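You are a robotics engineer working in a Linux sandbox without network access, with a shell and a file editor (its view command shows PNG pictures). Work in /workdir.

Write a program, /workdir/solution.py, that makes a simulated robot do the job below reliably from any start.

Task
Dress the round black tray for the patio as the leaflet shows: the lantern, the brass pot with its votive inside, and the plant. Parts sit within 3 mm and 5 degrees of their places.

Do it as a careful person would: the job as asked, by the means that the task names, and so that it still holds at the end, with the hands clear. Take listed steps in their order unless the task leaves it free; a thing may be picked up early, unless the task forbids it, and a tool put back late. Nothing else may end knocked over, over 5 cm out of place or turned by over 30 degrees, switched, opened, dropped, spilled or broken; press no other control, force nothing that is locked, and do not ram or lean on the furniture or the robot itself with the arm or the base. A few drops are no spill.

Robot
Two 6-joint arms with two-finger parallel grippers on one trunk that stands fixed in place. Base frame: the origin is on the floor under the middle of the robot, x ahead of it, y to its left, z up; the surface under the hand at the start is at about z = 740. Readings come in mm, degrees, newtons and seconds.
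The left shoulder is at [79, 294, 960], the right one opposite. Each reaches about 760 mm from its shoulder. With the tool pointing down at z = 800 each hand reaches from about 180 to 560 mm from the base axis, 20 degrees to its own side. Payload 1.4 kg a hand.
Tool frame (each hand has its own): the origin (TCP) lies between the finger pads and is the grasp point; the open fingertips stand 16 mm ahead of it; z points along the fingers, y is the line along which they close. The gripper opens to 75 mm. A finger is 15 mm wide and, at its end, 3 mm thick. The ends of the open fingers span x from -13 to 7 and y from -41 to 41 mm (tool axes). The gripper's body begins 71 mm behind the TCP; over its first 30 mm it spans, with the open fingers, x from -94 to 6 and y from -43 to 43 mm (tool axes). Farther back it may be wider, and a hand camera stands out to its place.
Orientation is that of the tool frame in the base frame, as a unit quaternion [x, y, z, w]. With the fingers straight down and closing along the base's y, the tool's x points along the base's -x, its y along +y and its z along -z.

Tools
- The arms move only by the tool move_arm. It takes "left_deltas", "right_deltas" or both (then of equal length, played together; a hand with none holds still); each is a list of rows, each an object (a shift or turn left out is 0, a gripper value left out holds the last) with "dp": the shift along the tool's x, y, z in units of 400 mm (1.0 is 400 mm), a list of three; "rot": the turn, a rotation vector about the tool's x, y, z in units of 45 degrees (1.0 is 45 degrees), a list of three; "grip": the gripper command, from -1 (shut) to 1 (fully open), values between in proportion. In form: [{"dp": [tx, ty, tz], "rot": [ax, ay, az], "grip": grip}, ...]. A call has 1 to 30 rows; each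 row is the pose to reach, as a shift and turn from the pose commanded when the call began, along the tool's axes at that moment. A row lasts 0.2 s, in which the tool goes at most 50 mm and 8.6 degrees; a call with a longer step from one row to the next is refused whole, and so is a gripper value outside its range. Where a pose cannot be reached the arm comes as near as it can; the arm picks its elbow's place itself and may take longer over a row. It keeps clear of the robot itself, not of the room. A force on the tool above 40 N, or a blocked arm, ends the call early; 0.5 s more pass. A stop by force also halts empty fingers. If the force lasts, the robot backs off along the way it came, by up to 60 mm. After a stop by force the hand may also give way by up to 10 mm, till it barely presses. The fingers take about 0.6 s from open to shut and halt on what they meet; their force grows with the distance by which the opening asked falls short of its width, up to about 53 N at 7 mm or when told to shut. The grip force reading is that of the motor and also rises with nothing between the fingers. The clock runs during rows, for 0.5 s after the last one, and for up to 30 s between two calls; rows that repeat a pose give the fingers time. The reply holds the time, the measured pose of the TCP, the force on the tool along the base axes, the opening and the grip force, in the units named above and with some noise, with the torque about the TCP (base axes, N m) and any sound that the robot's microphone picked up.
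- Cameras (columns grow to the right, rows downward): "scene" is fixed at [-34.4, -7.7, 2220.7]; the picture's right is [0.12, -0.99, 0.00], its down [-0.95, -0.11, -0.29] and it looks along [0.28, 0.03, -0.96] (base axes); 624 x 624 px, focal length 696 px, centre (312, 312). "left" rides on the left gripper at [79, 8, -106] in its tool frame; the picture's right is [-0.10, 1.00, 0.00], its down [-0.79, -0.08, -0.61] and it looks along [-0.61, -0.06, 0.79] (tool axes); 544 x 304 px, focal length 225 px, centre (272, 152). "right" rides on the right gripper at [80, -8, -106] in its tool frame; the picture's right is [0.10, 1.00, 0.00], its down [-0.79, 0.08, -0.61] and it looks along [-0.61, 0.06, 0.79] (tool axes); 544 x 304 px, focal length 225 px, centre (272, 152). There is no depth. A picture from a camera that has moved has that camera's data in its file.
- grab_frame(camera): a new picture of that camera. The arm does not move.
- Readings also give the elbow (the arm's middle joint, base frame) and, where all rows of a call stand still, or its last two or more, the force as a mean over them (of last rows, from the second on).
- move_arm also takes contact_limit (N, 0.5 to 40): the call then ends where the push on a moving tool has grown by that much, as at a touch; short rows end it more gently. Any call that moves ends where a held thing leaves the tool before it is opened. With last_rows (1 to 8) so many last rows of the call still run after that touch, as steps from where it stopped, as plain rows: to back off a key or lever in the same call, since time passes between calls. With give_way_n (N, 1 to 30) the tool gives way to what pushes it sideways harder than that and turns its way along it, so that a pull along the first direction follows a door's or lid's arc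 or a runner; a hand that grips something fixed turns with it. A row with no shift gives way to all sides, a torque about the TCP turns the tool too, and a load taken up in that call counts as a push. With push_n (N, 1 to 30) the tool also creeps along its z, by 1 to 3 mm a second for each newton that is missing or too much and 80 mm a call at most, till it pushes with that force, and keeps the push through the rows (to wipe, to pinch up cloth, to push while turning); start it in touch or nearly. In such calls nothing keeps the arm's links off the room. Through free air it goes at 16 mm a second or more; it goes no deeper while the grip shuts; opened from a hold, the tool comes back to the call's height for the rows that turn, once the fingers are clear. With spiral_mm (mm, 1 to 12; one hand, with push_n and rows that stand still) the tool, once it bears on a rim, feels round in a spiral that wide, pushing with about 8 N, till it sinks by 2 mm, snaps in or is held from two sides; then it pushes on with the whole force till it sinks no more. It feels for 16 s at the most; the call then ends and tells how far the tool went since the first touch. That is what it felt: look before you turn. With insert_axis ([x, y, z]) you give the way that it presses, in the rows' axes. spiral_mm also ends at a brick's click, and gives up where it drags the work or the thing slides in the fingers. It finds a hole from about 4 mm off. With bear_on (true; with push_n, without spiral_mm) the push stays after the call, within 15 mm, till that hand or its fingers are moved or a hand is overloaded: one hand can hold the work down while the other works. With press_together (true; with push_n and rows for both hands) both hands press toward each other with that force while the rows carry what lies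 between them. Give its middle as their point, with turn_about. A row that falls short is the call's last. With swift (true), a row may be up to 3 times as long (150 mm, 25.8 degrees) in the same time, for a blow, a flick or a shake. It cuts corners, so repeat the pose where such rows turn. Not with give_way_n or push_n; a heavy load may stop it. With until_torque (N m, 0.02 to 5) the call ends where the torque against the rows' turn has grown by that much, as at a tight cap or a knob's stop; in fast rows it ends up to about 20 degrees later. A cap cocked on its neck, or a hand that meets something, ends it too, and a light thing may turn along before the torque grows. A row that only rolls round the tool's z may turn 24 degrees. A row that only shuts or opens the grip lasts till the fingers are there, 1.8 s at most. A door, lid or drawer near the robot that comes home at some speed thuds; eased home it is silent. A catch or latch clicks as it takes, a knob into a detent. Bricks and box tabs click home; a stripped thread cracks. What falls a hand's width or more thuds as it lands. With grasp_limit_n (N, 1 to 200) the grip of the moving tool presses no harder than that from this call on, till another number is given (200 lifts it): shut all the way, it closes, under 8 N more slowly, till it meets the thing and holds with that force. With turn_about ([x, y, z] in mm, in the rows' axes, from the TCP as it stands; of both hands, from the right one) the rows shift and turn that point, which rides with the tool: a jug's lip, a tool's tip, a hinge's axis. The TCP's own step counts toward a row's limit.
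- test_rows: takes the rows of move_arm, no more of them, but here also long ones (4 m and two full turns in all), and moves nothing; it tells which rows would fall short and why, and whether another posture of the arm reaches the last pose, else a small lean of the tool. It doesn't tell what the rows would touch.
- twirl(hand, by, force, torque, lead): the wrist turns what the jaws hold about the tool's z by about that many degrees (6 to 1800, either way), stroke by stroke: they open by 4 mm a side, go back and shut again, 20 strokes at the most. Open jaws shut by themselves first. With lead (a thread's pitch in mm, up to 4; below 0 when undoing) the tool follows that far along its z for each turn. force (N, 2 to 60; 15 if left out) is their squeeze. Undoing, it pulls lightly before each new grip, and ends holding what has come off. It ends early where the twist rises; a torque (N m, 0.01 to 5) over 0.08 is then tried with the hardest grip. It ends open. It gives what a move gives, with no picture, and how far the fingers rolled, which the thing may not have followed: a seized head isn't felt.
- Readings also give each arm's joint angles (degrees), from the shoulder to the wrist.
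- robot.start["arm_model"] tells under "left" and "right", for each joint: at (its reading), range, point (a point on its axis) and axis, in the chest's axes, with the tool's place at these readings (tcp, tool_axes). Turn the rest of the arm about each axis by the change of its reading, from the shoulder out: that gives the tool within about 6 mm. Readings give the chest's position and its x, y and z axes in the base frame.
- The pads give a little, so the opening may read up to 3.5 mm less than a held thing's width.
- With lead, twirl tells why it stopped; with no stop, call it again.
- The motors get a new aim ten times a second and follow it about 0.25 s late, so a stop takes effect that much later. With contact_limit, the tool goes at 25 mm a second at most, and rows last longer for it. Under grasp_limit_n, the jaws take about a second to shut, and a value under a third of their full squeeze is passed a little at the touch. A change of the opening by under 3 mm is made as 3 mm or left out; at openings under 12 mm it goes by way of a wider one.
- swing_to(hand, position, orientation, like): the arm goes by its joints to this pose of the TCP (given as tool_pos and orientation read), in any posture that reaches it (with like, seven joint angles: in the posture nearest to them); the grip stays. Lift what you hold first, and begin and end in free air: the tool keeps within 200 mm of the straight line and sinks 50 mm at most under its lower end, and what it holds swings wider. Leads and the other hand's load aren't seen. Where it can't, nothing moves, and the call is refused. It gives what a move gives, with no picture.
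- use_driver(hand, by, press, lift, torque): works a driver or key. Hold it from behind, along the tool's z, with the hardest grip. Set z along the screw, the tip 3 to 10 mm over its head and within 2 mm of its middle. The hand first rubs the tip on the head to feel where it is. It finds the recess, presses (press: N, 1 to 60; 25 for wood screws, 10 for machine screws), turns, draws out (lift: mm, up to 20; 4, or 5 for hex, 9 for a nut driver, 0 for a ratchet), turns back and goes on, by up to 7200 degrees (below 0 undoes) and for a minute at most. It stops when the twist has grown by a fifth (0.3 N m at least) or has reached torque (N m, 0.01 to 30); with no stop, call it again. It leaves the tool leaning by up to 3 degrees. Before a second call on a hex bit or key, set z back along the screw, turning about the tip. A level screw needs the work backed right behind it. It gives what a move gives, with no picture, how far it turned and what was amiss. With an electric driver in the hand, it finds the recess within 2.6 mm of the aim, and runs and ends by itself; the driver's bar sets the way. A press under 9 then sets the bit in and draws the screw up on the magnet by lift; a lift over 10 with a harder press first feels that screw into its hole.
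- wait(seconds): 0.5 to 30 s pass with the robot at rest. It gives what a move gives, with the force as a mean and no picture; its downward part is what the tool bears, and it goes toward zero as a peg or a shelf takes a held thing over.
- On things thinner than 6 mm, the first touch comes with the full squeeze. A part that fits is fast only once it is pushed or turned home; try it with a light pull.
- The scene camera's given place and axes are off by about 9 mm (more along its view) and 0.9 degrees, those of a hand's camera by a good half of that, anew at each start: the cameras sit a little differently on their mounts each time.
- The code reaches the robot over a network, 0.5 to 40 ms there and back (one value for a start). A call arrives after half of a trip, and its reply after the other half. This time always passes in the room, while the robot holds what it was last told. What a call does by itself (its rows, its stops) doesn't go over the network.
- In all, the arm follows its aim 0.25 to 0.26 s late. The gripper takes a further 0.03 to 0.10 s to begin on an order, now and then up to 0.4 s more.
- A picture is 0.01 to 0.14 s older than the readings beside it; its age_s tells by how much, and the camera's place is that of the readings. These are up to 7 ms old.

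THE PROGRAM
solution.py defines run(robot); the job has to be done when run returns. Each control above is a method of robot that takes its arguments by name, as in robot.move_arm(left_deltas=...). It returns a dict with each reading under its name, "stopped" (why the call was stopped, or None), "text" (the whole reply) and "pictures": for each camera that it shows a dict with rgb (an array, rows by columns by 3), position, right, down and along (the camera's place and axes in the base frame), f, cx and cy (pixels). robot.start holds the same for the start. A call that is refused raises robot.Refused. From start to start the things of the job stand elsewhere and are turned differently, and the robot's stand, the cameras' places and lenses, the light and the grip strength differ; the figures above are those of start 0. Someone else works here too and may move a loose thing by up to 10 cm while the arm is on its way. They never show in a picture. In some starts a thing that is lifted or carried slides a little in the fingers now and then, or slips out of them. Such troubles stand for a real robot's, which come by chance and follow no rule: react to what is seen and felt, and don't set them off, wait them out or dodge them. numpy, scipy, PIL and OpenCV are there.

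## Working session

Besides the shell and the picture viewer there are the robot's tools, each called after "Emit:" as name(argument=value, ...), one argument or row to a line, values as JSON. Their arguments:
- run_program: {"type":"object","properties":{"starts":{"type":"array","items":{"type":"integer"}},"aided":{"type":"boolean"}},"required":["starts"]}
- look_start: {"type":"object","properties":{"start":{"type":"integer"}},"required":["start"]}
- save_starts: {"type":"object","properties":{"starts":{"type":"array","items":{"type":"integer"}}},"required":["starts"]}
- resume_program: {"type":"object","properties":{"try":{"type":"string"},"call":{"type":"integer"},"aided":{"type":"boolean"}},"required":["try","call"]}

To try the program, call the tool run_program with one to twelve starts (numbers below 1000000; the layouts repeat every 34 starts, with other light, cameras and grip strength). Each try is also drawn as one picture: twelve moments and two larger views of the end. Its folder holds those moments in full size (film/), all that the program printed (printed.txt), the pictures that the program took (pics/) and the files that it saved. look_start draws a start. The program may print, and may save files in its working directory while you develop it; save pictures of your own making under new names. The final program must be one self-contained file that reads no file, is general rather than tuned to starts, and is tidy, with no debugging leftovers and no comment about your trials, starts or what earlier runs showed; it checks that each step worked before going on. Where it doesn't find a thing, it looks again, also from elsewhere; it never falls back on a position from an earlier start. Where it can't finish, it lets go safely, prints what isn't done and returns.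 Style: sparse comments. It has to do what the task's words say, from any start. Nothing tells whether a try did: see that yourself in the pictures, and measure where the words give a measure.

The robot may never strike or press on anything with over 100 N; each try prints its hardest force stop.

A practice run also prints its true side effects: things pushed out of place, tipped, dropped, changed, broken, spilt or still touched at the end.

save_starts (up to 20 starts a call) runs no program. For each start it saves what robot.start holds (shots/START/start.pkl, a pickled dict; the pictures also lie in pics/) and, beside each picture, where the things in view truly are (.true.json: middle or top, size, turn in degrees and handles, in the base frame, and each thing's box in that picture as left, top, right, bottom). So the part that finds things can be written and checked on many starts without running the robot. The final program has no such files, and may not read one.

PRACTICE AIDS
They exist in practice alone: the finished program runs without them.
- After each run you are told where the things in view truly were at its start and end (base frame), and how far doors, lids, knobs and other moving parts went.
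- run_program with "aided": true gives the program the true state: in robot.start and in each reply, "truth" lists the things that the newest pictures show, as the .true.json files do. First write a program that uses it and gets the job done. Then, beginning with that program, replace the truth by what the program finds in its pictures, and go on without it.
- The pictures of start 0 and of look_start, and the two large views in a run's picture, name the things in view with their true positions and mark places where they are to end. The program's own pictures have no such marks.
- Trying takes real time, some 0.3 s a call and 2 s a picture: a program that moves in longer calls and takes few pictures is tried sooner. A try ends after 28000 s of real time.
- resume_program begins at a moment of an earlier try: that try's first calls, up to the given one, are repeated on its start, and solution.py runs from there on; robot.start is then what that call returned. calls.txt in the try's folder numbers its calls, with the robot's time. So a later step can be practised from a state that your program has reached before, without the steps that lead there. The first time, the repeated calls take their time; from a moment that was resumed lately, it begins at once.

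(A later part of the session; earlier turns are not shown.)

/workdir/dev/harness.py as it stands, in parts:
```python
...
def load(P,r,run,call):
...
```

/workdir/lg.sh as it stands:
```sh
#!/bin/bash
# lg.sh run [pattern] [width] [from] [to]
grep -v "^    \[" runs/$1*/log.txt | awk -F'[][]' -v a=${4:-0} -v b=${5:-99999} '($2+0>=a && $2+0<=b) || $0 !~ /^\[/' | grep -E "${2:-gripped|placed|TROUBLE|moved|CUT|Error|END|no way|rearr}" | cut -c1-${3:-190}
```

```bash
cd /workdir; cat dev/fake.py; cat t19.py; cat t23.py; cat tab.py; python tab.py | head -45
```

```text
# kinematic stand-in for planning tests
import pickle,json,numpy as np
from prog import *
class Fake:
    class Refused(Exception): pass
    def __init__(s,i):
        s.start=pickle.load(open(f'/workdir/shots/{i}/start.pkl','rb'));s.calls=0;s.rows=0
        s.truth={(t['name'],tuple(t['centre'])):t for c in('scene','left','right') for t in json.load(open(f'/workdir/shots/{i}/pics/000_{c}.true.json'))['things']}.values()
def fake_job(i,cls=None):
    r=Fake(i);j=(cls or Job)(r)
    for a in j.arms:
        def play(path,opening=None,touching=False,hold=1,a=a):
            assert np.isfinite(path).all()
            a.q=path[-1];r.calls+=1+len(path)//29;r.rows+=len(path)
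            if opening is not None: a.width=a.opening=opening
        def grip(o,n=200,a=a):
            near=min(j.known(),key=lambda t:np.linalg.norm((t.pose()@[0,0,t.shape.height,1])[:3]-a.tool()[:3,3])+100*(t.name not in HOLDS))
            a.opening=o;a.width=o or j.cur.width;r.calls+=1
        a.play=play;a.grip=grip
    k=0
    for t in r.truth:
        n=[n for n in j.parts if t['name'].endswith(n)]
        c=np.array(t['centre'])
        if n and n[0]!='leaflet': j.parts[n[0]].put(shift(c[0],c[1],740)@spin(Z,t['yaw']*RAD*(n[0] in ('planter','block'))),sigmas(1,1))
        elif n: j.parts['leaflet'].put(shift(c[0],c[1],740)@spin(Z,(t['yaw']+90)*RAD)@shift(-96.5),sigmas(1,1))
        elif t['name']=='boxwood sprig':
            ax=circle(np.sin(t['tilt']*RAD),np.cos(t["tilt"]*RAD),(t["yaw"]-90)*RAD);j.sprigs[k].put(along(ax,c-69*ax),sigmas(1,1));k+=1
    if j.parts['leaflet'].T is None: j.parts['leaflet'].put(shift(*j.tray.spot()+[225,10,0]),sigmas(1,1))
    if j.parts['block'].T is None: j.parts['block'].put(shift(*j.tray.spot()+[60,-405,0]),sigmas(1,1))
    def look(arm,*a):
        class V: fits={t:Fit(None,None,100,1) for t in j.known()}
        r.calls+=1;return V
    j.look=look
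    tk=j.take
    def take(arm,t,hold,g): j.cur=hold;tk(arm,t,hold,g)
    j.take=take
    for a in j.arms: a.q=PARKED*[a.side,1,1,1,1,1]
    return j
def why(j,arm,q,opening,ignore=()):
    if not np.isfinite(q).all(): return 'far'
    if not within(q,2*RAD): return 'lim'+str(np.round(q/RAD))
    c,r,T=arm.balls(q,opening);o=[((c[:,2]-r).min()-TABLE,'table',(c[:,2]-r).argmin())]
    names={id(s):n for n,s in SHAPES.items()}
    for sh,th in j.solids([arm.held,*ignore]):
        d=sh.distance(carry(inverse(th),c))-r;o.append((d.min(),names.get(id(sh),'zone/slab'),d.argmin()))
    d=POST.distance(c[8:]-arm.shoulder+[0,0,70])-r[8:];o.append((d.min(),'post',d.argmin()+8))
    big=r>=15;d=norm(c[8:][big[8:],None]-c[None,:4],axis=-1)-r[8:][big[8:],None]-38;o.append((d.min(),'own',d.min(1).argmin()))
    return [(round(a,1),b,int(k)) for a,b,k in sorted(o)[:2]]
import sys,time;sys.path.insert(0,'/workdir/dev')
import build;build.dev()
from fake import *
DBG.level=0
for i in eval(sys.argv[1]):
    j=fake_job(i);t=time.time();o='';arm=j.right
    for n,s in j.seats.items(): j.parts[n].T=shift(*s.spot())
    todo=[s for s in j.sprigs if s.T is not None]
    for seat in j.holes():
        opts=[(j.choose(s,seat,[arm]),s) for s in todo]
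        (c,_,g),s=min(opts,key=lambda x:x[0][0])
        o+=f' | {np.isfinite([x[0][0] for x in opts]).sum()}/{len(todo)} '
        if not c<9:
            (c2,hold,g2,tool),s=min([(j.rearrangement(arm,s),s) for s in todo],key=lambda x:x[0][0])
            o+=f"R{'L' if hold is BY_LEAVES else 'S'}{c2:.0f} "
            if hold is None: o+=str(s.spot())+str(s.pose()[:3,2]);s.T=shift(*seat.spot());todo.remove(s);continue
            try: j.take(arm,s,hold,g2);j.lay_down(arm,s,hold,tool)
            except Trouble as e: o+=str(e);s.hand_to(None)
            c,_,g=j.choose(s,seat,[arm])
        if g is not None:
            o+=f'b{np.arccos(-g[2,2])/RAD:.0f} c{c:.1f}'
            try:
                j.take(arm,s,HOLDS['sprig'],g);j.plant(arm,s,seat)
            except Trouble as e: o+=str(e);s.hand_to(None)
        else: o+='NOSEAT'
        s.T=shift(*seat.spot());todo.remove(s)
    print(i,round(time.time()-t),o,flush=True)
import sys,time;sys.path.insert(0,'/workdir/dev')
import build;build.dev()
from fake import *
DBG.level=0
for i in range(34):
    j=fake_job(i);o=''
    for n,s in j.seats.items():
        t=j.parts[n]
        if t.T is None: o+=f' {n}?';t.T=shift(*s.spot());continue
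        c,arm,g=j.choose(t,s,j.arms)
        if c>3: o+=f' {n}:{c:.1f}{t.spot()[:2]}'
        t.T=shift(*s.spot())
    print(i,o,flush=True)
import json,pickle,numpy as np
for i in range(40):
    s=pickle.load(open(f'shots/{i}/start.pkl','rb'))
    T={}
    for c in ['scene','left','right']:
        for t in json.load(open(f'shots/{i}/pics/000_{c}.true.json'))['things']:
            T[(t['name'],tuple(t['centre']))]=t
    p=s['pictures']['scene']
    o=f"{i} cam{np.round(p['position']).astype(int).tolist()} f{p['f']:.0f} "
    sh={'round tray':'T','lantern base':'B','battery candle':'C','lattice sleeve':'S','lantern lid':'LL','brass pot':'P','scented votive':'V','pot lid':'PL','round planter':'R','sprig block':'K','tray leaflet':'F','boxwood sprig':'s'}
    for (n,c),t in T.items():
        o+=f"{sh.get(n,n)}({c[0]:.0f},{c[1]:.0f}"+(f",{t['foot_top_z'][0]:.0f}" if n=='round tray' else '')+(f",{c[2]:.0f},t{t['tilt']}" if n=='boxwood sprig' and (t['tilt']!=90) else '')+(f",{t['yaw']:.0f}°" if n in('round tray','tray leaflet','boxwood sprig') else '')+") "
    print(o)
0 cam[-34, -8, 2221] f696 T(345,45,740,-90°) B(237,296) C(556,369) S(396,442) LL(202,462) P(224,-193) V(368,277) PL(239,-432) R(368,-211) s(594,-375,6°) s(574,-221,127°) s(203,-292,39°) s(528,-315,-135°) K(410,-360) F(675,59,-91°) 
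1 cam[256, 867, 1437] f680 T(443,54,740,-91°) B(298,307) C(500,277) S(545,404) LL(286,465) P(299,-192) V(427,396) PL(300,-413) R(691,-277) s(446,-246,108°) s(536,-154,-86°) s(430,-465,116°) s(656,-466,-140°) face panel(330,-620) panel rest(330,-620) K(460,-360) 
2 cam[-50, -56, 2241] f666 T(338,-26,740,0°) B(239,254) C(402,330) S(569,349) LL(283,460) P(244,-311) V(376,192) PL(209,-465) R(405,-260) s(568,-281,34°) s(532,-402,-136°) s(334,-510,1°) s(529,-506,-91°) K(410,-410) F(672,-2,-89°) 
3 cam[178, 871, 1468] f567 T(431,102,740,-91°) B(423,347) C(538,384) S(488,506) LL(315,521) P(326,-154) V(649,435) PL(312,-298) R(493,-151) s(773,-304,23°) s(671,-107,765,t89,164°) s(468,-412,-97°) s(326,-405,-15°) face panel(380,-570) panel rest(380,-570) K(510,-310) 
4 cam[233, -48, 1924] f476 T(474,-41,740,-95°) B(351,216) C(460,206) S(662,261) LL(365,397) P(301,-309) V(491,280) PL(332,-474) R(490,-305) s(515,-485,-47°) s(632,-304,-153°) s(690,-458,174°) s(628,-519,-17°) K(507,-465) 
5 cam[53, -751, 1906] f692 T(433,91,740,-90°) B(356,339) C(496,315) S(576,528) LL(351,501) P(367,-156) V(565,300) PL(349,-294) R(505,-160) s(743,-167,40°) s(664,-319,-68°) s(361,-408,43°) s(612,-155,4°) K(510,-310) 
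6 cam[-249, 611, 1946] f784 T(351,7,740,-88°) B(275,256) C(359,456) S(425,356) LL(219,402) P(215,-257) V(541,225) PL(253,-406) R(416,-257) s(300,-510,46°) s(518,-344,51°) s(230,-521,-149°) s(570,-478,104°) K(410,-410) day plate(385,620) time plate(320,645) 
7 cam[130, 10, 1909] f542 T(406,144,740,-90°) B(303,437) C(463,392) S(458,547) LL(311,607) P(284,-117) V(661,447) PL(295,-260) R(446,-103) s(642,-126,-122°) s(590,-331,170°) s(318,-370,126°) s(610,-240,-130°) face panel(330,-520) panel rest(330,-520) K(460,-260) 
8 cam[-428, 1220, 1974] f857 T(347,86,740,-92°) B(265,358) C(425,308) S(447,462) LL(272,527) P(230,-182) V(553,561) PL(254,-366) R(405,-160) s(536,-118,27°) s(534,-339,-142°) s(565,-233,-107°) s(390,-443,-82°) K(404,-342) face panel(280,-570) panel rest(280,-570) 
9 cam[168, 28, 1860] f449 T(418,31,740,-90°) B(364,282) C(469,245) S(668,427) LL(399,444) P(370,-222) V(551,299) PL(306,-354) R(501,-223) s(512,-451,78°) s(352,-455,113°) s(733,-309,13°) s(648,-251,-107°) face panel(380,-620) panel rest(380,-620) letterbox hatch(520,-620) 
10 cam[101, 689, 2010] f747 T(464,-11,740,-89°) B(399,237) C(572,282) S(503,423) LL(336,417) P(307,-270) V(579,199) PL(363,-401) R(478,-264) s(765,-230,105°) s(649,-483,104°) s(637,-265,-155°) s(375,-508,-63°) face panel(380,-670) panel rest(380,-670) K(510,-410) 
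11 cam[-894, -1745, 1649] f857 T(359,-62,740,-88°) B(237,196) C(434,166) S(512,330) LL(341,339) P(270,-310) V(514,151) PL(242,-459) R(405,-310) s(503,-260,17°) s(738,-259,-55°) s(575,-555,-171°) s(466,-558,64°) face panel(280,-720) panel rest(280,-720) K(410,-460) 
12 cam[136, 1160, 1732] f800 T(439,154,740,-86°) B(363,412) C(638,525) S(517,521) LL(327,562) P(325,-109) V(553,368) PL(311,-250) R(491,-116) s(699,-191,-112°) s(377,-375,69°) s(423,-280,169°) s(712,-95,-81°) face panel(380,-520) panel rest(380,-520) K(510,-260) 
13 cam[175, -72, 1877] f517 T(389,90,740,-97°) B(288,352) C(407,317) S(528,412) LL(338,507) P(282,-158) V(599,519) PL(313,-382) R(455,-160) s(624,-167,118°) s(416,-230,779,t69,-107°) s(630,-297,177°) s(558,-374,-3°) face panel(330,-570) panel rest(330,-570) time plate(370,745) 
14 cam[186, 209, 1877] f474 T(414,1,740,-2°) B(285,253) C(407,310) S(619,394) LL(255,411) P(310,-253) V(453,223) PL(293,-404) R(463,-254) s(356,-513,91°) s(703,-391,59°) s(749,-158,152°) s(733,-255,-29°) face panel(330,-670) panel rest(330,-670) K(431,-399) 
15 cam[71, -30, 1899] f534 T(367,38,740,-93°) B(241,297) C(364,468) S(467,366) LL(253,464) P(261,-212) V(358,275) PL(233,-349) R(405,-210) s(253,-466,-132°) s(639,-348,27°) s(514,-265,-36°) s(414,-444,-74°) face panel(280,-620) panel rest(280,-620) letterbox hatch(420,-620) 
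16 cam[201, 231, 1889] f482 T(445,45,740,-90°) B(358,301) C(493,256) S(643,416) LL(336,447) P(331,-191) V(490,343) PL(340,-366) R(499,-214) s(525,-385,-29°) s(653,-201,-143°) s(629,-466,-89°) s(649,-317,53°) face panel(380,-620) panel rest(380,-620) K(510,-360) 
17 cam[-559, 794, 2244] f857 T(362,92,740,2°) B(285,334) C(468,586) S(491,465) LL(291,482) P(233,-153) V(393,323) PL(252,-383) R(405,-160) s(304,-263,-71°) s(558,-167,-112°) s(474,-402,-92°) s(548,-307,-168°) face panel(280,-570) letterbox hatch(420,-570) panel rest(280,-570) 
18 cam[119, -212, 1878] f466 T(434,48,740,-179°) B(312,295) C(488,313) S(526,473) LL(293,465) P(293,-237) V(587,313) PL(330,-366) R(439,-212) s(336,-465,-62°) s(429,-453,46°) s(591,-205,-177°) s(587,-332,-65°) K(460,-360) 
19 cam[-6, 992, 1159] f760 T(376,137,740,-88°) B(227,402) C(364,399) S(416,578) LL(233,547) P(226,-106) V(444,401) PL(251,-259) R(405,-110) s(531,-283,-30°) s(438,-219,815,t2,-94°) s(624,-121,125°) s(434,-372,-86°) face panel(280,-520) panel rest(280,-520) letterbox hatch(420,-520) 
20 cam[-466, -1999, 1721] f857 T(362,-13,740,-90°) B(286,244) C(425,198) S(529,418) LL(249,397) P(265,-280) V(499,267) PL(227,-450) R(405,-260) s(354,-507,-58°) s(502,-205,170°) s(628,-366,22°) s(550,-493,-90°) K(410,-410) F(677,6,-84°) 
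21 cam[-96, 600, 2008] f729 T(445,45,740,-90°) B(378,304) C(532,360) S(512,475) LL(359,450) P(343,-228) V(663,330) PL(310,-430) R(479,-211) s(465,-445,51°) s(700,-225,-14°) s(753,-401,26°) s(670,-452,16°) face panel(380,-620) panel rest(380,-620) K(510,-360) 
22 cam[-591, 1703, 2119] f857 T(395,95,740,-90°) B(282,351) C(408,333) S(529,444) LL(304,525) P(269,-139) V(538,335) PL(286,-390) R(459,-160) s(281,-273,97°) s(672,-179,-113°) s(446,-416,-95°) s(641,-351,98°) face panel(330,-570) panel rest(330,-570) letterbox hatch(470,-570) 
23 cam[23, -924, 1770] f747 T(463,62,740,-90°) B(364,303) C(544,335) S(526,452) LL(373,442) P(341,-204) V(474,274) PL(325,-348) R(496,-187) s(466,-466,83°) s(782,-289,43°) s(354,-462,-47°) s(591,-344,169°) face panel(380,-620) panel rest(380,-620) K(506,-347) 
24 cam[-47, -743, 1970] f750 T(384,57,740,-89°) B(249,302) C(475,307) S(602,412) LL(253,459) P(215,-229) V(401,430) PL(250,-401) R(495,-202) s(392,-274,-94°) s(641,-327,-54°) s(379,-463,-106°) s(386,-193,35°) K(410,-360) letterbox hatch(420,-620) face panel(280,-620) 
25 cam[18, -14, 1472] f320 T(324,-47,740,-88°) B(245,200) C(499,273) S(385,223) LL(238,359) P(250,-309) V(509,378) PL(244,-523) R(398,-311) s(509,-538,91°) s(601,-423,-64°) s(389,-559,44°) s(507,-294,-129°) F(612,-21,-88°) K(410,-460) 
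26 cam[148, 794, 1407] f708 T(436,6,740,-91°) B(356,259) C(529,212) S(537,422) LL(265,407) P(292,-253) V(487,287) PL(292,-486) R(455,-260) s(349,-365,10°) s(681,-311,-120°) s(623,-439,-102°) s(432,-521,-116°) face panel(330,-670) panel rest(330,-670) K(460,-410) 
27 cam[56, 26, 1927] f502 T(338,-65,740,-89°) B(260,207) C(397,214) S(486,364) LL(281,355) P(224,-340) V(444,143) PL(224,-482) R(405,-310) s(413,-504,138°) s(439,-416,815,t4,-77°) s(551,-335,-31°) s(586,-531,-40°) K(407,-466) face panel(280,-720) panel rest(280,-720) 
28 cam[59, 913, 1214] f666 T(364,39,740,-86°) B(277,305) C(489,311) S(402,455) LL(215,443) P(222,-235) V(409,339) PL(220,-398) R(405,-218) s(544,-339,-97°) s(344,-442,-106°) s(445,-473,100°) s(641,-186,-136°) K(418,-353) face panel(280,-620) panel rest(280,-620) 
29 cam[104, 280, 1846] f472 T(324,-9,740,-92°) B(224,245) C(335,305) S(498,379) LL(216,413) P(228,-260) V(519,199) PL(244,-399) R(382,-265) s(269,-519,-110°) s(524,-414,158°) s(493,-207,-174°) s(450,-450,815,t0,-90°) K(410,-410) F(698,6,-94°) 
30 cam[36, -927, 1140] f599 T(345,45,740,-90°) B(212,311) C(497,429) S(403,307) LL(286,472) P(227,-211) V(553,293) PL(222,-348) R(371,-214) s(344,-355,-32°) s(453,-321,815,t3,-90°) s(386,-467,-55°) s(641,-369,-53°) K(410,-360) F(680,-6,-85°) 
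31 cam[78, 289, 1888] f508 T(395,145,740,-90°) B(292,409) C(462,368) S(519,515) LL(314,568) P(303,-122) V(548,399) PL(304,-293) R(453,-120) s(598,-325,-4°) s(636,-223,-135°) s(686,-138,-162°) s(552,-445,10°) face panel(330,-520) panel rest(330,-520) letterbox hatch(470,-520) 
32 cam[124, -259, 1860] f568 T(437,-22,740,92°) B(316,235) C(448,211) S(618,359) LL(324,409) P(293,-275) V(572,194) PL(286,-408) R(452,-271) s(559,-469,-143°) s(700,-347,-56°) s(421,-489,156°) s(280,-508,139°) K(439,-443) F(746,-18,-89°) 
33 cam[125, 824, 1499] f513 T(443,87,740,-91°) B(293,337) C(598,406) S(472,511) LL(278,498) P(283,-163) V(424,315) PL(266,-301) R(450,-167) s(676,-183,162°) s(442,-418,121°) s(420,-263,93°) s(626,-139,-44°) face panel(330,-570) panel rest(330,-570) K(460,-310) 
34 cam[-309, 1874, 2004] f857 T(345,45,740,-90°) B(237,296) C(556,369) S(396,442) LL(202,462) P(224,-193) V(368,277) PL(239,-432) R(368,-211) s(594,-375,6°) s(574,-221,127°) s(203,-292,39°) s(528,-315,-135°) K(410,-360) F(675,59,-91°) 
35 cam[198, 286, 1878] f567 T(443,54,740,-91°) B(298,307) C(500,277) S(545,404) LL(286,465) P(299,-192) V(426,396) PL(300,-413) R(691,-277) s(447,-246,108°) s(536,-154,-86°) s(430,-465,116°) s(656,-465,-139°) face panel(330,-620) panel rest(330,-620) K(460,-360) 
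36 cam[62, 216, 1881] f521 T(338,-26,740,0°) B(239,254) C(402,330) S(569,349) LL(283,460) P(244,-311) V(376,192) PL(209,-465) R(405,-260) s(568,-281,34°) s(532,-402,-136°) s(334,-510,1°) s(529,-506,-91°) K(410,-410) face panel(280,-670) panel rest(280,-670) 
37 cam[118, 555, 1743] f549 T(431,102,740,-91°) B(423,347) C(538,384) S(488,506) LL(315,521) P(326,-154) V(649,435) PL(312,-298) R(493,-151) s(773,-304,23°) s(671,-107,765,t89,164°) s(468,-412,-97°) s(326,-405,-15°) face panel(380,-570) panel rest(380,-570) time plate(420,745) 
38 cam[-218, -1218, 2081] f857 T(474,-41,740,-95°) B(351,216) C(460,206) S(662,261) LL(365,397) P(301,-309) V(491,280) PL(332,-474) R(490,-305) s(515,-485,-47°) s(632,-304,-153°) s(690,-458,174°) s(628,-519,-17°) face panel(380,-720) K(507,-465) panel rest(380,-720) 
39 cam[210, -94, 1870] f549 T(433,90,740,-90°) B(356,339) C(496,315) S(577,528) LL(351,501) P(367,-156) V(565,300) PL(349,-294) R(505,-160) s(743,-167,40°) s(664,-319,-68°) s(361,-408,43°) s(612,-155,4°) face panel(380,-570) panel rest(380,-570) time plate(420,745) 
```

View /workdir/runs/018_start2/film.png

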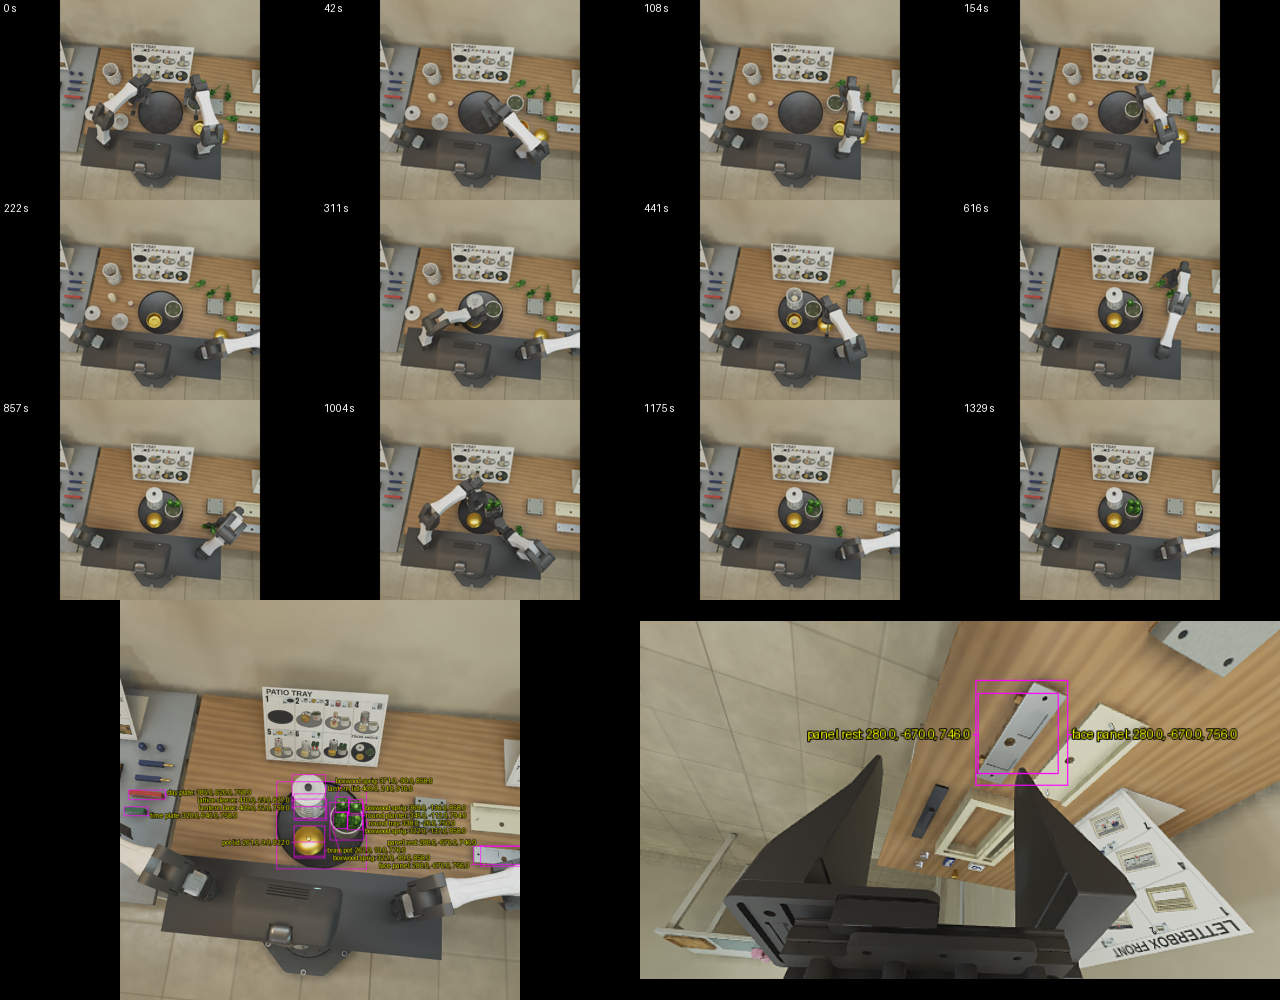

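```bash
cd /workdir; cat t7.py | head -60; ls *.png tmp | head -80
```

```text
import sys;sys.path.insert(0,'dev')
from kin import *
import cv2
from scipy.optimize import least_squares
from scipy.special import erf
F=224.7
out=[]
for fn,c0,r0,rot in (('010',(274,161.5),40.5,[-6.23,-6.29,5.44]),('012',(275.5,152.3),48,[-4.93,-6.67,4.03])):
    im=cv2.imread(f'runs/004_start0/pics/{fn}_right.png').astype(float)[...,2]
    yy,xx=np.mgrid[:304,:544];M0=rv(np.array(rot)*RAD)
    ray=np.stack([(xx-271.5)/F,(yy-151.5)/F,xx*0+1.],-1)
    cr=np.array([(c0[0]-271.5)/F,(c0[1]-151.5)/F,1])
    def plane(x,ray):
        M=rv(x[:3]*RAD)@M0;Y=ray@M;c=cr@M;P=(Y[...,:2]/Y[...,2:]-c[:2]/c[2])*F/r0*161*(1+x[3]*.01)
        return np.stack([P[...,1]-x[4],P[...,0]-x[5]],-1)
    P=plane(np.zeros(6),ray);r=np.hypot(P[...,0],P[...,1])
    m=(r<178)&(im>0)&(np.abs(P[...,1])<150)|(r<150)
    m|=(abs(P[...,1]+185)<22)&(abs(P[...,0])<200)&(P[...,1]>-197)
    m|=(abs(P[...,0]+205)<18)&(abs(P[...,1])<170)
    if fn=='010': m|=(r<178)
    m|=(r<178)&(P[...,1]<0)
    dp=np.hypot(P[...,0]-6,P[...,1]+85);m&=dp>51
    R=ray[m];I=im[m]
    def model(x):
        P=plane(x,R);s=x[6]*1.414
        def disc(c,r): return .5*(1-erf((np.hypot(P[:,0]-c[0],P[:,1]-c[1])-r)/s))
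        def ring(c,r): return np.exp(-((np.hypot(P[:,0]-c[0],P[:,1]-c[1])-r)/s)**2)
        a,b,c=x[7:9],x[9:11],x[11:13]
        B=[P[:,0]*0+1,disc((0,0),161),ring((0,0),161),disc((0,0),x[13]),disc(a,59.5),ring(a,55),ring(a,x[14]),disc(a,11),disc(b,x[15]),ring(b,x[16]),ring(b,x[15]),disc(c,56),ring(c,53.5),
           np.exp(-((P[:,1]-x[17])/s)**2),np.exp(-((P[:,0]-x[18])/s)**2)]
        u,v=P[:,0]/160,P[:,1]/160;sh=np.exp(np.c_[u,v,u*u,u*v,v*v,u**3,u*u*v,u*v*v,v**3]@x[19:28]);B=np.array(B).T*sh[:,None]
        return B@np.linalg.lstsq(B,I,rcond=None)[0]
    x0=np.r_[np.zeros(6),3.5,68,50,-80,38,6,-85,156,40,52.5,9,-183,-206,np.zeros(9)]
    s=least_squares(lambda x:model(x)-I,x0,loss='soft_l1',f_scale=4,x_scale=np.r_[np.ones(19),np.ones(9)*.1]);print(s.x[:19],np.std(s.fun))
    sd=np.sqrt(np.diag(np.linalg.pinv(s.jac.T@s.jac)))*np.std(s.fun);print(sd[:19])
    for k in (7,9,11): print(np.hypot(*s.x[k:k+2]).round(2),np.degrees(np.arctan2(s.x[k+1],s.x[k])).round(2))
    A=im*0;A[m]=model(s.x);D=im*0;D[m]=128+4*(I-A[m])
    out.append(np.hstack([Z[80:230,200:350] for Z in (im,A,D)]))
cv2.imwrite('pics/a.png',cv2.resize(np.vstack(out),None,fx=3,fy=3,interpolation=cv2.INTER_NEAREST))
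tmp:
fr.pkl
job250.pkl
job275.pkl
job292.pkl
job318.pkl
job355.pkl
job378.pkl
job414.pkl
job430.pkl
log.pkl
log.txt
m.png
src_before_control
views017.pklls: cannot access '*.png': No such file or directory
```

```bash
cd /workdir; ./lg.sh 018_start2 "over|placed|lifted" 100 0 290 | awk '{printf "%s; ", $0; if ($2=="placed") print ""}' | sed 's/over [a-z ]*//g; s/  */ /g' | cut -c1-1100; echo;  ./lg.sh 018_start3 "over|placed|lifted" 100 0 340 | awk '{printf "%s; ", $0; if ($2=="placed") print ""}' | sed 's/over [a-z ]*//g; s/  */ /g' | cut -c1-1100
```

```text
[47] lifted planter 3.7 [-1.69 0.01 0.1 0.08 -0.19 0.42]; [51] [-3.68 0.01 12.72] 0.77; [53] [-3.09 -0.54 3.08] 0.68; [55] [-3.01 -1.29 1.97] 0.27; [57] [-1.83 -0.85 0.06] 0.22; [59] [-0.84 -0.38 3.73] 0.32; [61] [-1.73 -0.69 0.13] 0.28; [63] [-0.77 0.41 3.69] 0.19; [65] [-3.62 -1.14 0.13] 0.45; [67] [-1.86 -0.15 3.31] 0.19; [69] [-2.19 -0.51 0.08] 0.27; [71] [-0.84 -0.51 3.69] 0.29; [73] [-2.46 -1.23 0.11] 0.28; [75] [-2.04 -0.99 2.89] 0.34; [77] [-1.24 -0.61 0.15] 0.18; [82] [-1.32 -0.81 -0.04] 0.04; [82] [-1.31 -0.81 -0.04] 0.02; [82] placed planter; 
[95] lifted pot 5.0 [-2.65 1.87 -1.72 -0.74 1.02 2.35]; [100] [ 0.04 -0.14 14.1 ] 0.18; [102] [-0.57 -0.08 3.83] 0.06; [104] [-1.31 -0.74 0.28] 0.28; [106] [-0.3 -0.1 2.58] 0.25; [108] [-1.15 -1.42 0.4 ] 0.38; [110] [1.87 0.94 4.64] 0.23; [112] [0.62 0.17 0.37] 0.11; [117] [ 0.55 -0.38 0.35] 0.08; [117] [ 0.56 -0.36 0.28] 0.05; [117] placed pot; 
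[131] lifted lantern base 56.7 [ 0.79 -0.09 -0.76 -0.12 -0.38 -0.16]; [136] [ 0.6 -0.77 14.81] 0.18; [138] [-0.17 0.61 4.94] 0.03; [140] [-0.85 0.96 0.68] 0.27; [142] [-0.23 0.6 1.78] 0.33; [144] [ 0.71 -0.54 2.49] 0.41; [146] [ 1.02 -0.64 0.72] 0.39; [148] [ 0.99 -0.58 1.42] 0.38; [150] [ 1.13 -0.17 0.82] 0.37; [155] [ 1.16 -0.14 0.89] 0.29; [155] [ 1.15 -0.16 0.7 ] 0.15; [155] placed lantern base; 
[168] lifted votive 39.1 [ 0.97 -0.45 -0.3 2.2 0.37 -0. ]; [172] [-0.89 0.33 21.53] 0.83; [174] [-0.31 1.29 11.73] 0.62; [176] [-0.39 0.33 11.26] 0.34; [178] [-0.18 -0.25 0.27] 0.43; [181] [-0.79 0.16 2.45] 3.35; [181] [-0.76 0.34 1.77] 1.02; [181] placed votive; 
[194] lifted candle 45.0 [-0.09 0.22 -0. -0.41 -0.4 -0.51]; [198] [-0.89 0.21 34.71] 0.1; [200] [-0.5 -0.08 24.99] 0.21; [202] [-0.43 0.35 -0.28] 0.04; [205] [-0.58 0.5 -0.08] 0.35; [205] [-0.56 0.5 -0.16] 0.09; [205] placed candle; 
[218] lifted sleeve 6.2 [-4.15 3.92 -2.01 -1.19 -0.01 1.43]; [223] [-1.31 0.02 20.79] 0.39; [225] [-0.11 -0.34 14.1 ] 0.14; [227] [0.14 0.75 0.01] 0.05; [230] [ 0.47 0.58 -0.02] 0.04; [230] [ 0.44 0.51 -0.04] 0.02; [230] placed sleeve; 
[244] lifted pot lid 16.7 [ 0.59 0.09 0.06 -0.25 -2.85 0.84]; [249] [-0.2 -0.81 18.58] 0.52; [251] [-0.04 -0.34 11.58] 0.32; [253] [-0.15 -0.08 1.35] 0.26; [256] [-0.19 -0.08 1.46] 0.32; [256] [-0.03 0.11 0.87] 0.12; [256] placed pot lid; 
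[271] lifted lantern lid 22.9 [-0.29 -0.26 0.06 0.24 -0.28 0.13]; [276] [-1.69 0.24 16.48] 0.59; [278] [-2.29 0.51 7.18] 0.54; [280] [-1.59 0.49 9.08] 0.28; [282] [-0.96 0.02 9.76] 0.14; [284] [-0.36 0.1 0.79] 0.12; [287] [-0.41 0.04 0.5 ] 0.14; [287] [-0.33 -0.01 0.29] 0.06; [287] placed lantern lid; 

[48] lifted planter 4.8 [-1.52 -0.89 -0.62 0.14 0.19 -1.43]; [52] [ 0.08 -3.01 10.22] 0.41; [54] [1.45 0.64 9.21] 0.22; [56] [-0.02 -0.65 -0.4 ] 0.22; [61] [-0.95 -0.66 0.06] 0.11; [61] [-0.93 -0.66 0.05] 0.06; [61] placed planter; 
[74] lifted pot 4.3 [-2.46 -2.65 -0.89 1.42 0.01 -1.47]; [79] [ 0.66 0.66 13.38] 0.22; [81] [1. 3. 9.56] 0.5; [83] [-0.88 -0.08 -0.49] 0.12; [85] [-0.85 -0.08 -0.19] 0.03; [90] [-1.29 0.25 0.66] 0.14; [90] [-1.27 0.31 0.51] 0.08; [90] placed pot; 
[105] lifted lantern base 55.4 [ 1.24 -0.21 -0.09 -0.05 0.24 0. ]; [109] [-1.38 0.93 13.93] 0.35; [111] [-0.2 0.35 4.49] 0.15; [113] [-0.34 0.35 0.37] 0.11; [118] [-0.07 0.84 0.63] 0.34; [118] [-0.06 0.84 0.51] 0.17; [118] placed lantern base; 
[133] lifted candle 45.1 [0.96 0.09 1.59 0.19 0.11 0.96]; [152] lifted votive 38.9 [-1.96 -0.02 0.37 -1.01 -0.74 -2.15]; [157] [-0.28 -0.08 21.28] 0.31; [159] [-1.92 0.91 10.6 ] 0.78; [161] [-0.79 0.42 11.67] 0.19; [163] [ 0.06 -0.1 0.01] 0.1; [166] [ 1.28 0.88 -0.72] 0.87; [166] [ 0.54 1.03 -0.41] 0.2; [166] placed votive; 
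[180] lifted candle 45.1 [ 0.44 0.02 0.38 -0.11 0.59 -0.14]; [202] lifted candle 45.1 [ 0.37 -0.05 1.18 -0.03 0. -0.22]; [206] [ 0.4 0.32 33.87] 0.24; [208] [ 0.85 0.28 24.13] 0.03; [210] [1.26 0.2 0.31] 0.25; [213] [ 1.09 0.1 -0.56] 1.44; [213] [ 0.01 0.16 -0.47] 0.19; [213] placed candle; 
[226] lifted sleeve 6.2 [-4.23 -3.85 1.28 -1.28 -0.09 -6.09]; [231] [-3.72 0.04 20.51] 0.63; [233] [-4.2 0.17 7.87] 0.78; [235] [-2.61 0.26 10.53] 0.42; [237] [ 3.04 -0.43 15.44] 0.5; [239] [-4.17 1.36 9.22] 0.57; [241] [-4.64 1.42 7.76] 0.73; [243] [-1.5 0.68 11.73] 0.31; [245] [-0.19 0.27 11.69] 0.05; [247] [-1.42 0.43 6.48] 1.34; [249] [-2.07 0.36 7.83] 0.08; [251] [-2.63 0.48 9.47] 0.25; [253] [-2.19 0.58 11.17] 0.38; [255] [-0.46 0.12 12.1 ] 0.02; [257] [ 0.12 -0.01 -0.46] 0.17; [260] [ 0.23 0.39 -0.51] 0.27; [260] [ 0.13 0.38 -0.38] 0.11; [260] placed sleeve; 
[274] lifted pot lid 16.8 [-3.95 -0.21 1.05 0.39 -0.96 0.43]; [279] [-4.06 4.13 23.12] 0.9; [281] [-8.09 0.44 7.76] 0.87; [283] [-8.39 0.87 7.84] 1.15; [285] [-7.36 1.51 8.2 ] 1.06; [287] [-5.86 -0.78 7.76] 0.89; [289] [-5.43 0.08 6.66] 1.55; [291] [-4.8 -2.73 6.78] 0.7; [293] [-4.66 -3.22 6.76] 0.66; [295] [-4.96 -2.49 7.38] 0.18; [297] [-5.02 -2.55 7.35] 0.25; [299] [-1.15 1.13 2.77] 1.13; [301] [-0.95 0.25 1.03] 2.45; [304] [-0.76 1.29 2.09] 0.57; [304] [-0.61 1.47 1.41] 0.24; [304] placed pot lid; 
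[319] lifted lantern lid 22.8 [ 0.27 -0.16 -0.42 0.08 0.05 0.03]; [324] [-0.82 0.56 20.83] 0.13; [326] [-0.09 0.74 9.54] 0.07; [328] [0.57 0.36 1.17] 0.17; [331] [1.15 0.25 0.25] 1.22; [331] [0.99 0.29 0.23] 0.49; [331] placed lantern lid; 
```

```bash
cd /workdir; awk -F'[][]' '($2+0>=226 && $2+0<=302)' runs/018_start3/log.txt | grep -E "play|over" | sed 's/  */ /g' | cut -c1-170; cat t30.py
```

```text
 [228] play l 36 q [-12.79 35.08 56.59 68.2 1. 4.6 ] err [ 0.05 0.74 -0.45 1.06 -0.07 0.53] way [-1 -1 1 -1 -1 1]
 [230] play l 28 q [-12.98 34.36 74.52 51.08 0.41 3.8 ] err [-0.04 0.44 -0.28 0.84 0.11 -0.02] way [-1 1 1 -1 -1 -1]
[231] over sleeve [-3.72 0.04 20.51] 0.63
 [232] play l 8 q [-12.86 34.85 76.55 48.67 0.51 4.1 ] err [0.03 0.44 0.09 0.28 0.06 0.09] way [ 0 1 1 -1 0 1]
[233] over sleeve [-4.2 0.17 7.87] 0.78
 [234] play l 6 q [-12.7 34.42 76.5 48.59 0.6 4.3 ] err [ 0.16 0.14 0.11 0.21 -0.16 0.17] way [ 0 -1 -1 0 1 1]
[235] over sleeve [-2.61 0.26 10.53] 0.42
 [236] play l 5 q [-12.68 34.14 75.97 48.45 0.91 4. ] err [ 0.03 -0.06 -0.5 0.18 0.09 0.02] way [ 0 -1 -1 -1 1 -1]
[237] over sleeve [ 3.04 -0.43 15.44] 0.5
 [238] play l 5 q [-12.91 34.38 76.97 48.58 0.8 4. ] err [-0.13 0.14 0.4 0.3 -0.08 0.09] way [-1 1 1 0 0 0]
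[239] over sleeve [-4.17 1.36 9.22] 0.57
 [240] play l 10 q [-12.94 34.52 77.1 48.39 0.79 4. ] err [ 0.08 -0.34 -1.66 2.77 0.06 0.07] way [ 0 1 1 -1 0 0]
[241] over sleeve [-4.64 1.42 7.76] 0.73
 [242] play l 7 q [-12.91 34.38 76.31 48.72 0.7 4.1 ] err [ 0.13 0.09 -0.07 0.31 -0.14 0.17] way [-1 -1 -1 1 0 0]
[243] over sleeve [-1.5 0.68 11.73] 0.31
 [244] play l 5 q [-13. 34.28 76.6 48.21 0.8 4.1 ] err [ 0.04 0.12 0.03 0.02 -0.03 0.15] way [-1 -1 1 -1 0 0]
[245] over sleeve [-0.19 0.27 11.69] 0.05
 [246] play l 12 q [-12.94 34.44 77.83 46.31 0.79 4.1 ] err [ 0.11 -0.3 -1.09 0.91 -0.03 0.17] way [ 0 1 1 -1 0 0]
[247] over sleeve [-1.42 0.43 6.48] 1.34
 [248] play l 9 q [-12.99 31.73 82.09 42.88 0.9 4. ] err [ 0.07 -1.26 -0.33 1.2 0.01 0.05] way [-1 -1 1 -1 1 0]
[249] over sleeve [-2.07 0.36 7.83] 0.08
 [250] play l 6 q [-12.89 31.95 81.39 43.67 0.8 4.1 ] err [ 0.17 -0.12 0.87 -0.49 -0.17 0.14] way [ 0 1 -1 1 0 0]
[251] over sleeve [-2.63 0.48 9.47] 0.25
 [252] play l 5 q [-12.8 32.11 80.69 44.29 0.9 4. ] err [ 0.12 0.1 0.08 0.23 -0.01 0.01] way [ 0 1 -1 1 1 0]
[253] over sleeve [-2.19 0.58 11.17] 0.38
 [254] play l 5 q [-12.79 31.89 80.82 43.83 0.81 4. ] err [ 0.07 -0.04 0.08 -0.02 -0.13 0.02] way [ 0 -1 -1 -1 0 0]
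[255] over sleeve [-0.46 0.12 12.1 ] 0.02
 [256] play l 12 q [-12.89 32.32 83.21 41. 0.8 4. ] err [-0.01 -0.2 0.16 -0.01 -0.05 0.08] way [ 0 1 1 -1 0 0]
[257] over sleeve [ 0.12 -0.01 -0.46] 0.17
 [259] play l 11 q [-12.98 31.2 76.12 48.11 0.81 3.9 ] err [-0.06 0.23 -0.35 0.16 -0.06 -0.09] way [-1 -1 -1 1 0 -1]
[260] over sleeve [ 0.23 0.39 -0.51] 0.27
[260] over sleeve [ 0.13 0.38 -0.38] 0.11
 [261] play l 23 q [71.73 -5.21 95.29 79.9 0.12 -0.19] err [-0.27 -0.21 0.29 -0.1 0.12 -0.19] way [ 1 1 -1 1 -1 1]
 [262] play r 15 q [-17.33 22.37 106.99 59.01 14.98 5.1 ] err [-0.26 0.13 0.81 -0.75 -0.71 -1.11] way [ 1 1 -1 -1 1 -1]
 [264] play r 14 q [ -3.1 -2.7 146.8 15.69 9.4 -21. ] err [-0.66 0.18 0.77 -0.22 0.06 -0.93] way [ 1 -1 1 -1 1 -1]
 [266] play r 8 q [ -2.73 1.96 149.09 8.72 9.58 -20.9 ] err [-0.53 0.42 0.62 -0.41 0.11 -0.68] way [ 1 1 1 -1 1 1]
 [268] play r 7 q [ -4.31 4.9 152.8 0.7 10.89 -22.3 ] err [-0.81 0.08 0.42 0.6 0.22 -1.28] way [-1 1 1 -1 1 -1]
 [273] play r 10 q [ -4.38 -1.09 150.8 8.2 11.22 -22.6 ] err [-0.13 0.25 0.37 -0.23 0.09 -0.15] way [ 0 -1 -1 1 0 0]
 [276] play r 51 q [ 55.3 47.66 60.4 50.53 7.6 -13.1 ] err [ 0.82 -0.77 2.69 -1.36 -0.14 0.83] way [ 1 1 1 -1 -1 1]
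 [278] play r 12 q [ 54.98 48.1 61.91 47.41 8.29 -13.4 ] err [ 0.7 -1.32 2.03 -1.66 -0.27 0.56] way [-1 1 0 -1 1 -1]
[279] over pot lid [-4.06 4.13 23.12] 0.9
 [280] play r 13 q [ 54.8 48.21 65.21 44.9 9.3 -14.1 ] err [ 0.57 -1.58 3.6 -2.09 0.64 -0.18] way [-1 1 1 -1 1 -1]
[281] over pot lid [-8.09 0.44 7.76] 0.87
 [282] play r 9 q [ 54.73 48.75 64.04 46.02 9.01 -13.3 ] err [ 0.53 -1.86 4.13 -2.64 0.49 0.53] way [-1 1 -1 1 -1 1]
[283] over pot lid [-8.39 0.87 7.84] 1.15
 [284] play r 9 q [ 54.71 49.95 61.61 47.98 8.9 -13.6 ] err [ 0.46 -1.37 3.14 -1.92 0.73 0.38] way [-1 1 -1 1 -1 -1]
[285] over pot lid [-7.36 1.51 8.2 ] 1.06
 [286] play r 8 q [ 54.72 50.08 61.38 48.38 8.21 -13.8 ] err [ 0.37 -1.7 3.81 -2.34 0.35 0.21] way [-1 1 -1 1 -1 -1]
[287] over pot lid [-5.86 -0.78 7.76] 0.89
 [288] play r 10 q [ 54.75 50.51 60.9 48.59 8.12 -13.8 ] err [ 0.28 -2.47 2.94 -1.08 0.51 0.22] way [-1 1 -1 1 -1 0]
[289] over pot lid [-5.43 0.08 6.66] 1.55
 [290] play r 7 q [ 54.74 51.89 58. 51.5 7.51 -13.9 ] err [ 0.15 -1.58 3.77 -2.13 0.35 0.16] way [-1 1 -1 1 -1 -1]
[291] over pot lid [-4.8 -2.73 6.78] 0.7
 [292] play r 7 q [ 55.03 52.31 57.15 52.35 7.41 -13.9 ] err [ 0.22 -1.68 4.02 -2.2 0.63 0.18] way [ 0 1 -1 1 -1 0]
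[293] over pot lid [-4.66 -3.22 6.76] 0.66
 [294] play r 7 q [ 55.41 52.31 56.98 52.37 6.8 -13.9 ] err [ 0.27 -1.77 4.06 -2.33 0.1 0.16] way [ 1 1 -1 1 -1 -1]
[295] over pot lid [-4.96 -2.49 7.38] 0.18
 [296] play r 7 q [ 55.15 52.5 56.62 52.72 6.72 -13.89] err [ 0.17 -1.69 3.93 -2.16 0.15 0.15] way [-1 1 -1 1 -1 0]
[297] over pot lid [-5.02 -2.55 7.35] 0.25
 [298] play r 10 q [ 55.1 52.88 57.13 50.95 6.4 -13.8 ] err [ 0.24 -1.78 2.56 -1.6 -0.01 0.2 ] way [-1 1 -1 -1 -1 0]
[299] over pot lid [-1.15 1.13 2.77] 1.13
 [300] play r 6 q [ 55.4 52.88 57.48 50.89 6.3 -14. ] err [ 0.35 -2.16 3.34 -2.02 0.27 -0.02] way [ 0 1 -1 1 -1 -1]
[301] over pot lid [-0.95 0.25 1.03] 2.45
import sys,pickle,glob;sys.path.insert(0,'/workdir/dev')
from prog import *
import harness as H
rows=[]
for run in sys.argv[1:]:
    p=H.Past(run);prev={};kg={}
    for c in sorted(p.snaps):
        job,_,first=pickle.loads(p.snaps[c])
        for a in job.arms:
            if a.held: kg[a.held.name]=round(a.friction.x[-1],2)
            cur=dict(c=c,q=a.q.copy(),u=a.command.copy(),held=a.held and a.held.name,tq=a.torques(a.q),x=a.friction.x.copy(),run=run,arm=a.name,z=a.held and a.held.spot()[2],op=a.opening)
            o=prev.get(a.name)
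            if o and abs(o['u']-cur['u']).max()>1e-9:
                cur['o']=dict(o,o=None);cur['n']=[len(p.log[k][1].get(a.name+'_deltas',[])) for k in range(o['c']+1,c) if p.log[k][0]=='move_arm'];rows.append(cur)
            prev[a.name]=cur
    print(run,kg)
    for a in job.arms: print('  ',a.name,a.friction.x[:24].reshape(4,6).round(2).tolist())
pickle.dump(rows,open('tmp/fr.pkl','wb'))
```

```bash
cd /workdir; awk -F'[][]' '($2+0>=300 && $2+0<=340)' runs/018_start3/log.txt | grep -E "play r" | sed 's/  */ /g' | cut -c1-170; cat > t41.py <<'E'
import sys,pickle;sys.path.insert(0,'/workdir/dev')
from prog import *
log=pickle.load(open('runs/018_start3/log.pkl','rb'))
for c in (273,275,276,278,280,282,300,303):
    n,k,r=log[c]
    print(c,n,len(k.get('right_deltas',[])),r['time_s'],r['right_tool_pos'],r['right_contact_force'],r['right_ft_torque'],r['right_joint angles'],r['right_elbow'],[x for x in r if ' ' in x and 'joint ang' not in x and 'chest' not in x])
print(log[276][2]['text'])
E
python t41.py
```

```text
 [300] play r 6 q [ 55.4 52.88 57.48 50.89 6.3 -14. ] err [ 0.35 -2.16 3.34 -2.02 0.27 -0.02] way [ 0 1 -1 1 -1 -1]
 [303] play r 8 q [ 55.23 49.96 57.03 53.86 6.51 -13.89] err [-0.07 -1.4 2.98 -1.63 -0.02 0.07] way [-1 -1 -1 1 0 0]
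 [306] play r 38 q [-72.4 -5.1 94.8 79.5 -0.6 -1. ] err [-0.4 -0.1 -0.2 -0.5 -0.6 -1. ] way [-1 1 -1 1 -1 1]
 [333] play r 14 q [-35.94 30.6 99.11 58.21 14.78 6.49] err [-0.42 0.31 -0.06 0.03 -0.62 -0.76] way [ 1 1 -1 -1 1 -1]
 [335] play r 6 q [-40.1 28.22 103.93 52.91 21.99 1.2 ] err [-0.28 0.21 -0.01 0.24 -0.56 -0.53] way [-1 -1 1 -1 1 -1]
 [337] play r 13 q [-71.81 -4.78 93.81 80.28 -0.11 -0.6 ] err [ 0.19 0.22 -1.19 0.28 -0.11 -0.6 ] way [-1 -1 -1 1 -1 -1]
273 move_arm 10 511.4 [303.6, -302.8, 804.6] [-0.4, 2.5, -6.7] [0.03, -0.1, -0.09] [-4.4, -1.1, 0.0, 150.8, 8.2, 78.8, -22.6] [75.1, -301.0, 1224.2] ["right joints allow a turn about the tool's z of"]
275 move_arm 30 518.3 [329.8, -13.4, 910.5] [-5.3, -6.9, -3.1] [0.01, -0.12, -0.14] [45.1, 16.6, 0.0, 102.0, 38.3, 84.3, -7.5] [127.0, -232.0, 1212.9] ["right joints allow a turn about the tool's z of"]
276 move_arm 21 523.1 [342.9, 129.8, 879.7] [1.1, -0.1, 1.8] [-0.07, 0.14, 0.1] [55.3, 47.7, 0.0, 60.4, 50.5, 82.4, -13.1] [183.0, -122.8, 1138.2] ["right joints allow a turn about the tool's z of"]
278 move_arm 12 526.5 [347.0, 133.7, 870.8] [-0.3, 0.8, 2.5] [-0.21, 0.06, -0.12] [55.0, 48.1, 0.0, 61.9, 47.4, 81.7, -13.4] [184.1, -123.0, 1136.1] ["right joints allow a turn about the tool's z of"]
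280 move_arm 13 529.9 [343.2, 129.8, 855.0] [-3.5, -3.4, 3.2] [-0.08, 0.05, -0.15] [54.8, 48.2, 0.0, 65.2, 44.9, 80.7, -14.1] [185.1, -123.0, 1135.9] ["right joints allow a turn about the tool's z of"]
282 move_arm 9 532.7 [343.9, 129.2, 855.3] [-9.6, -11.9, -1.9] [0.18, 0.05, 0.13] [54.7, 48.7, 0.0, 64.0, 46.0, 81.0, -13.3] [185.8, -122.0, 1133.9] ["right joints allow a turn about the tool's z of"]
300 move_arm 6 555.9 [347.8, 130.7, 848.9] [-6.8, -8.5, 2.1] [0.16, 0.01, -0.02] [55.4, 52.9, 0.0, 57.5, 50.9, 83.7, -14.0] [191.1, -110.0, 1118.9] ["right joints allow a turn about the tool's z of"]
303 move_arm 8 560.2 [345.3, 125.7, 874.5] [1.0, -0.9, -4.7] [0.12, -0.08, 0.04] [55.2, 50.0, 0.0, 57.0, 53.8, 83.5, -13.9] [187.0, -118.0, 1130.1] ["right joints allow a turn about the tool's z of"]
time_s: 523.1
left_tool_pos: [135.1, 529.0, 1040.6]
left_orientation: [-0.585, 0.806, 0.052, 0.073]
left_contact_force: [-0.7, -4.2, -2.3]
left_ft_torque: [0.14, 0.01, 0.07]
left_width: 74.9
left_grasp_force: 0.1
left_joint angles: [-71.9, -5.0, 0.0, 94.6, 80.1, 89.9, 0.1]
left_elbow: [59.1, 297.1, 1223.0]
right_tool_pos: [342.9, 129.8, 879.7]
right_orientation: [-0.561, 0.804, 0.128, 0.15]
right_contact_force: [1.1, -0.1, 1.8]
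right_ft_torque: [-0.07, 0.14, 0.1]
right_width: 16.8
right_grasp_force: 34.2
right_joint angles: [55.3, 47.7, 0.0, 60.4, 50.5, 82.4, -13.1]
right_elbow: [183.0, -122.8, 1138.2]
right joints allow a turn about the tool's z of: [130.0, -100.0]
chest position: [-0.0, 0.1, 960.1]
chest axes: [[1.0, 0.0, 0.0], [0.0, 1.0, 0.0], [0.0, 0.0, 1.0]]
```

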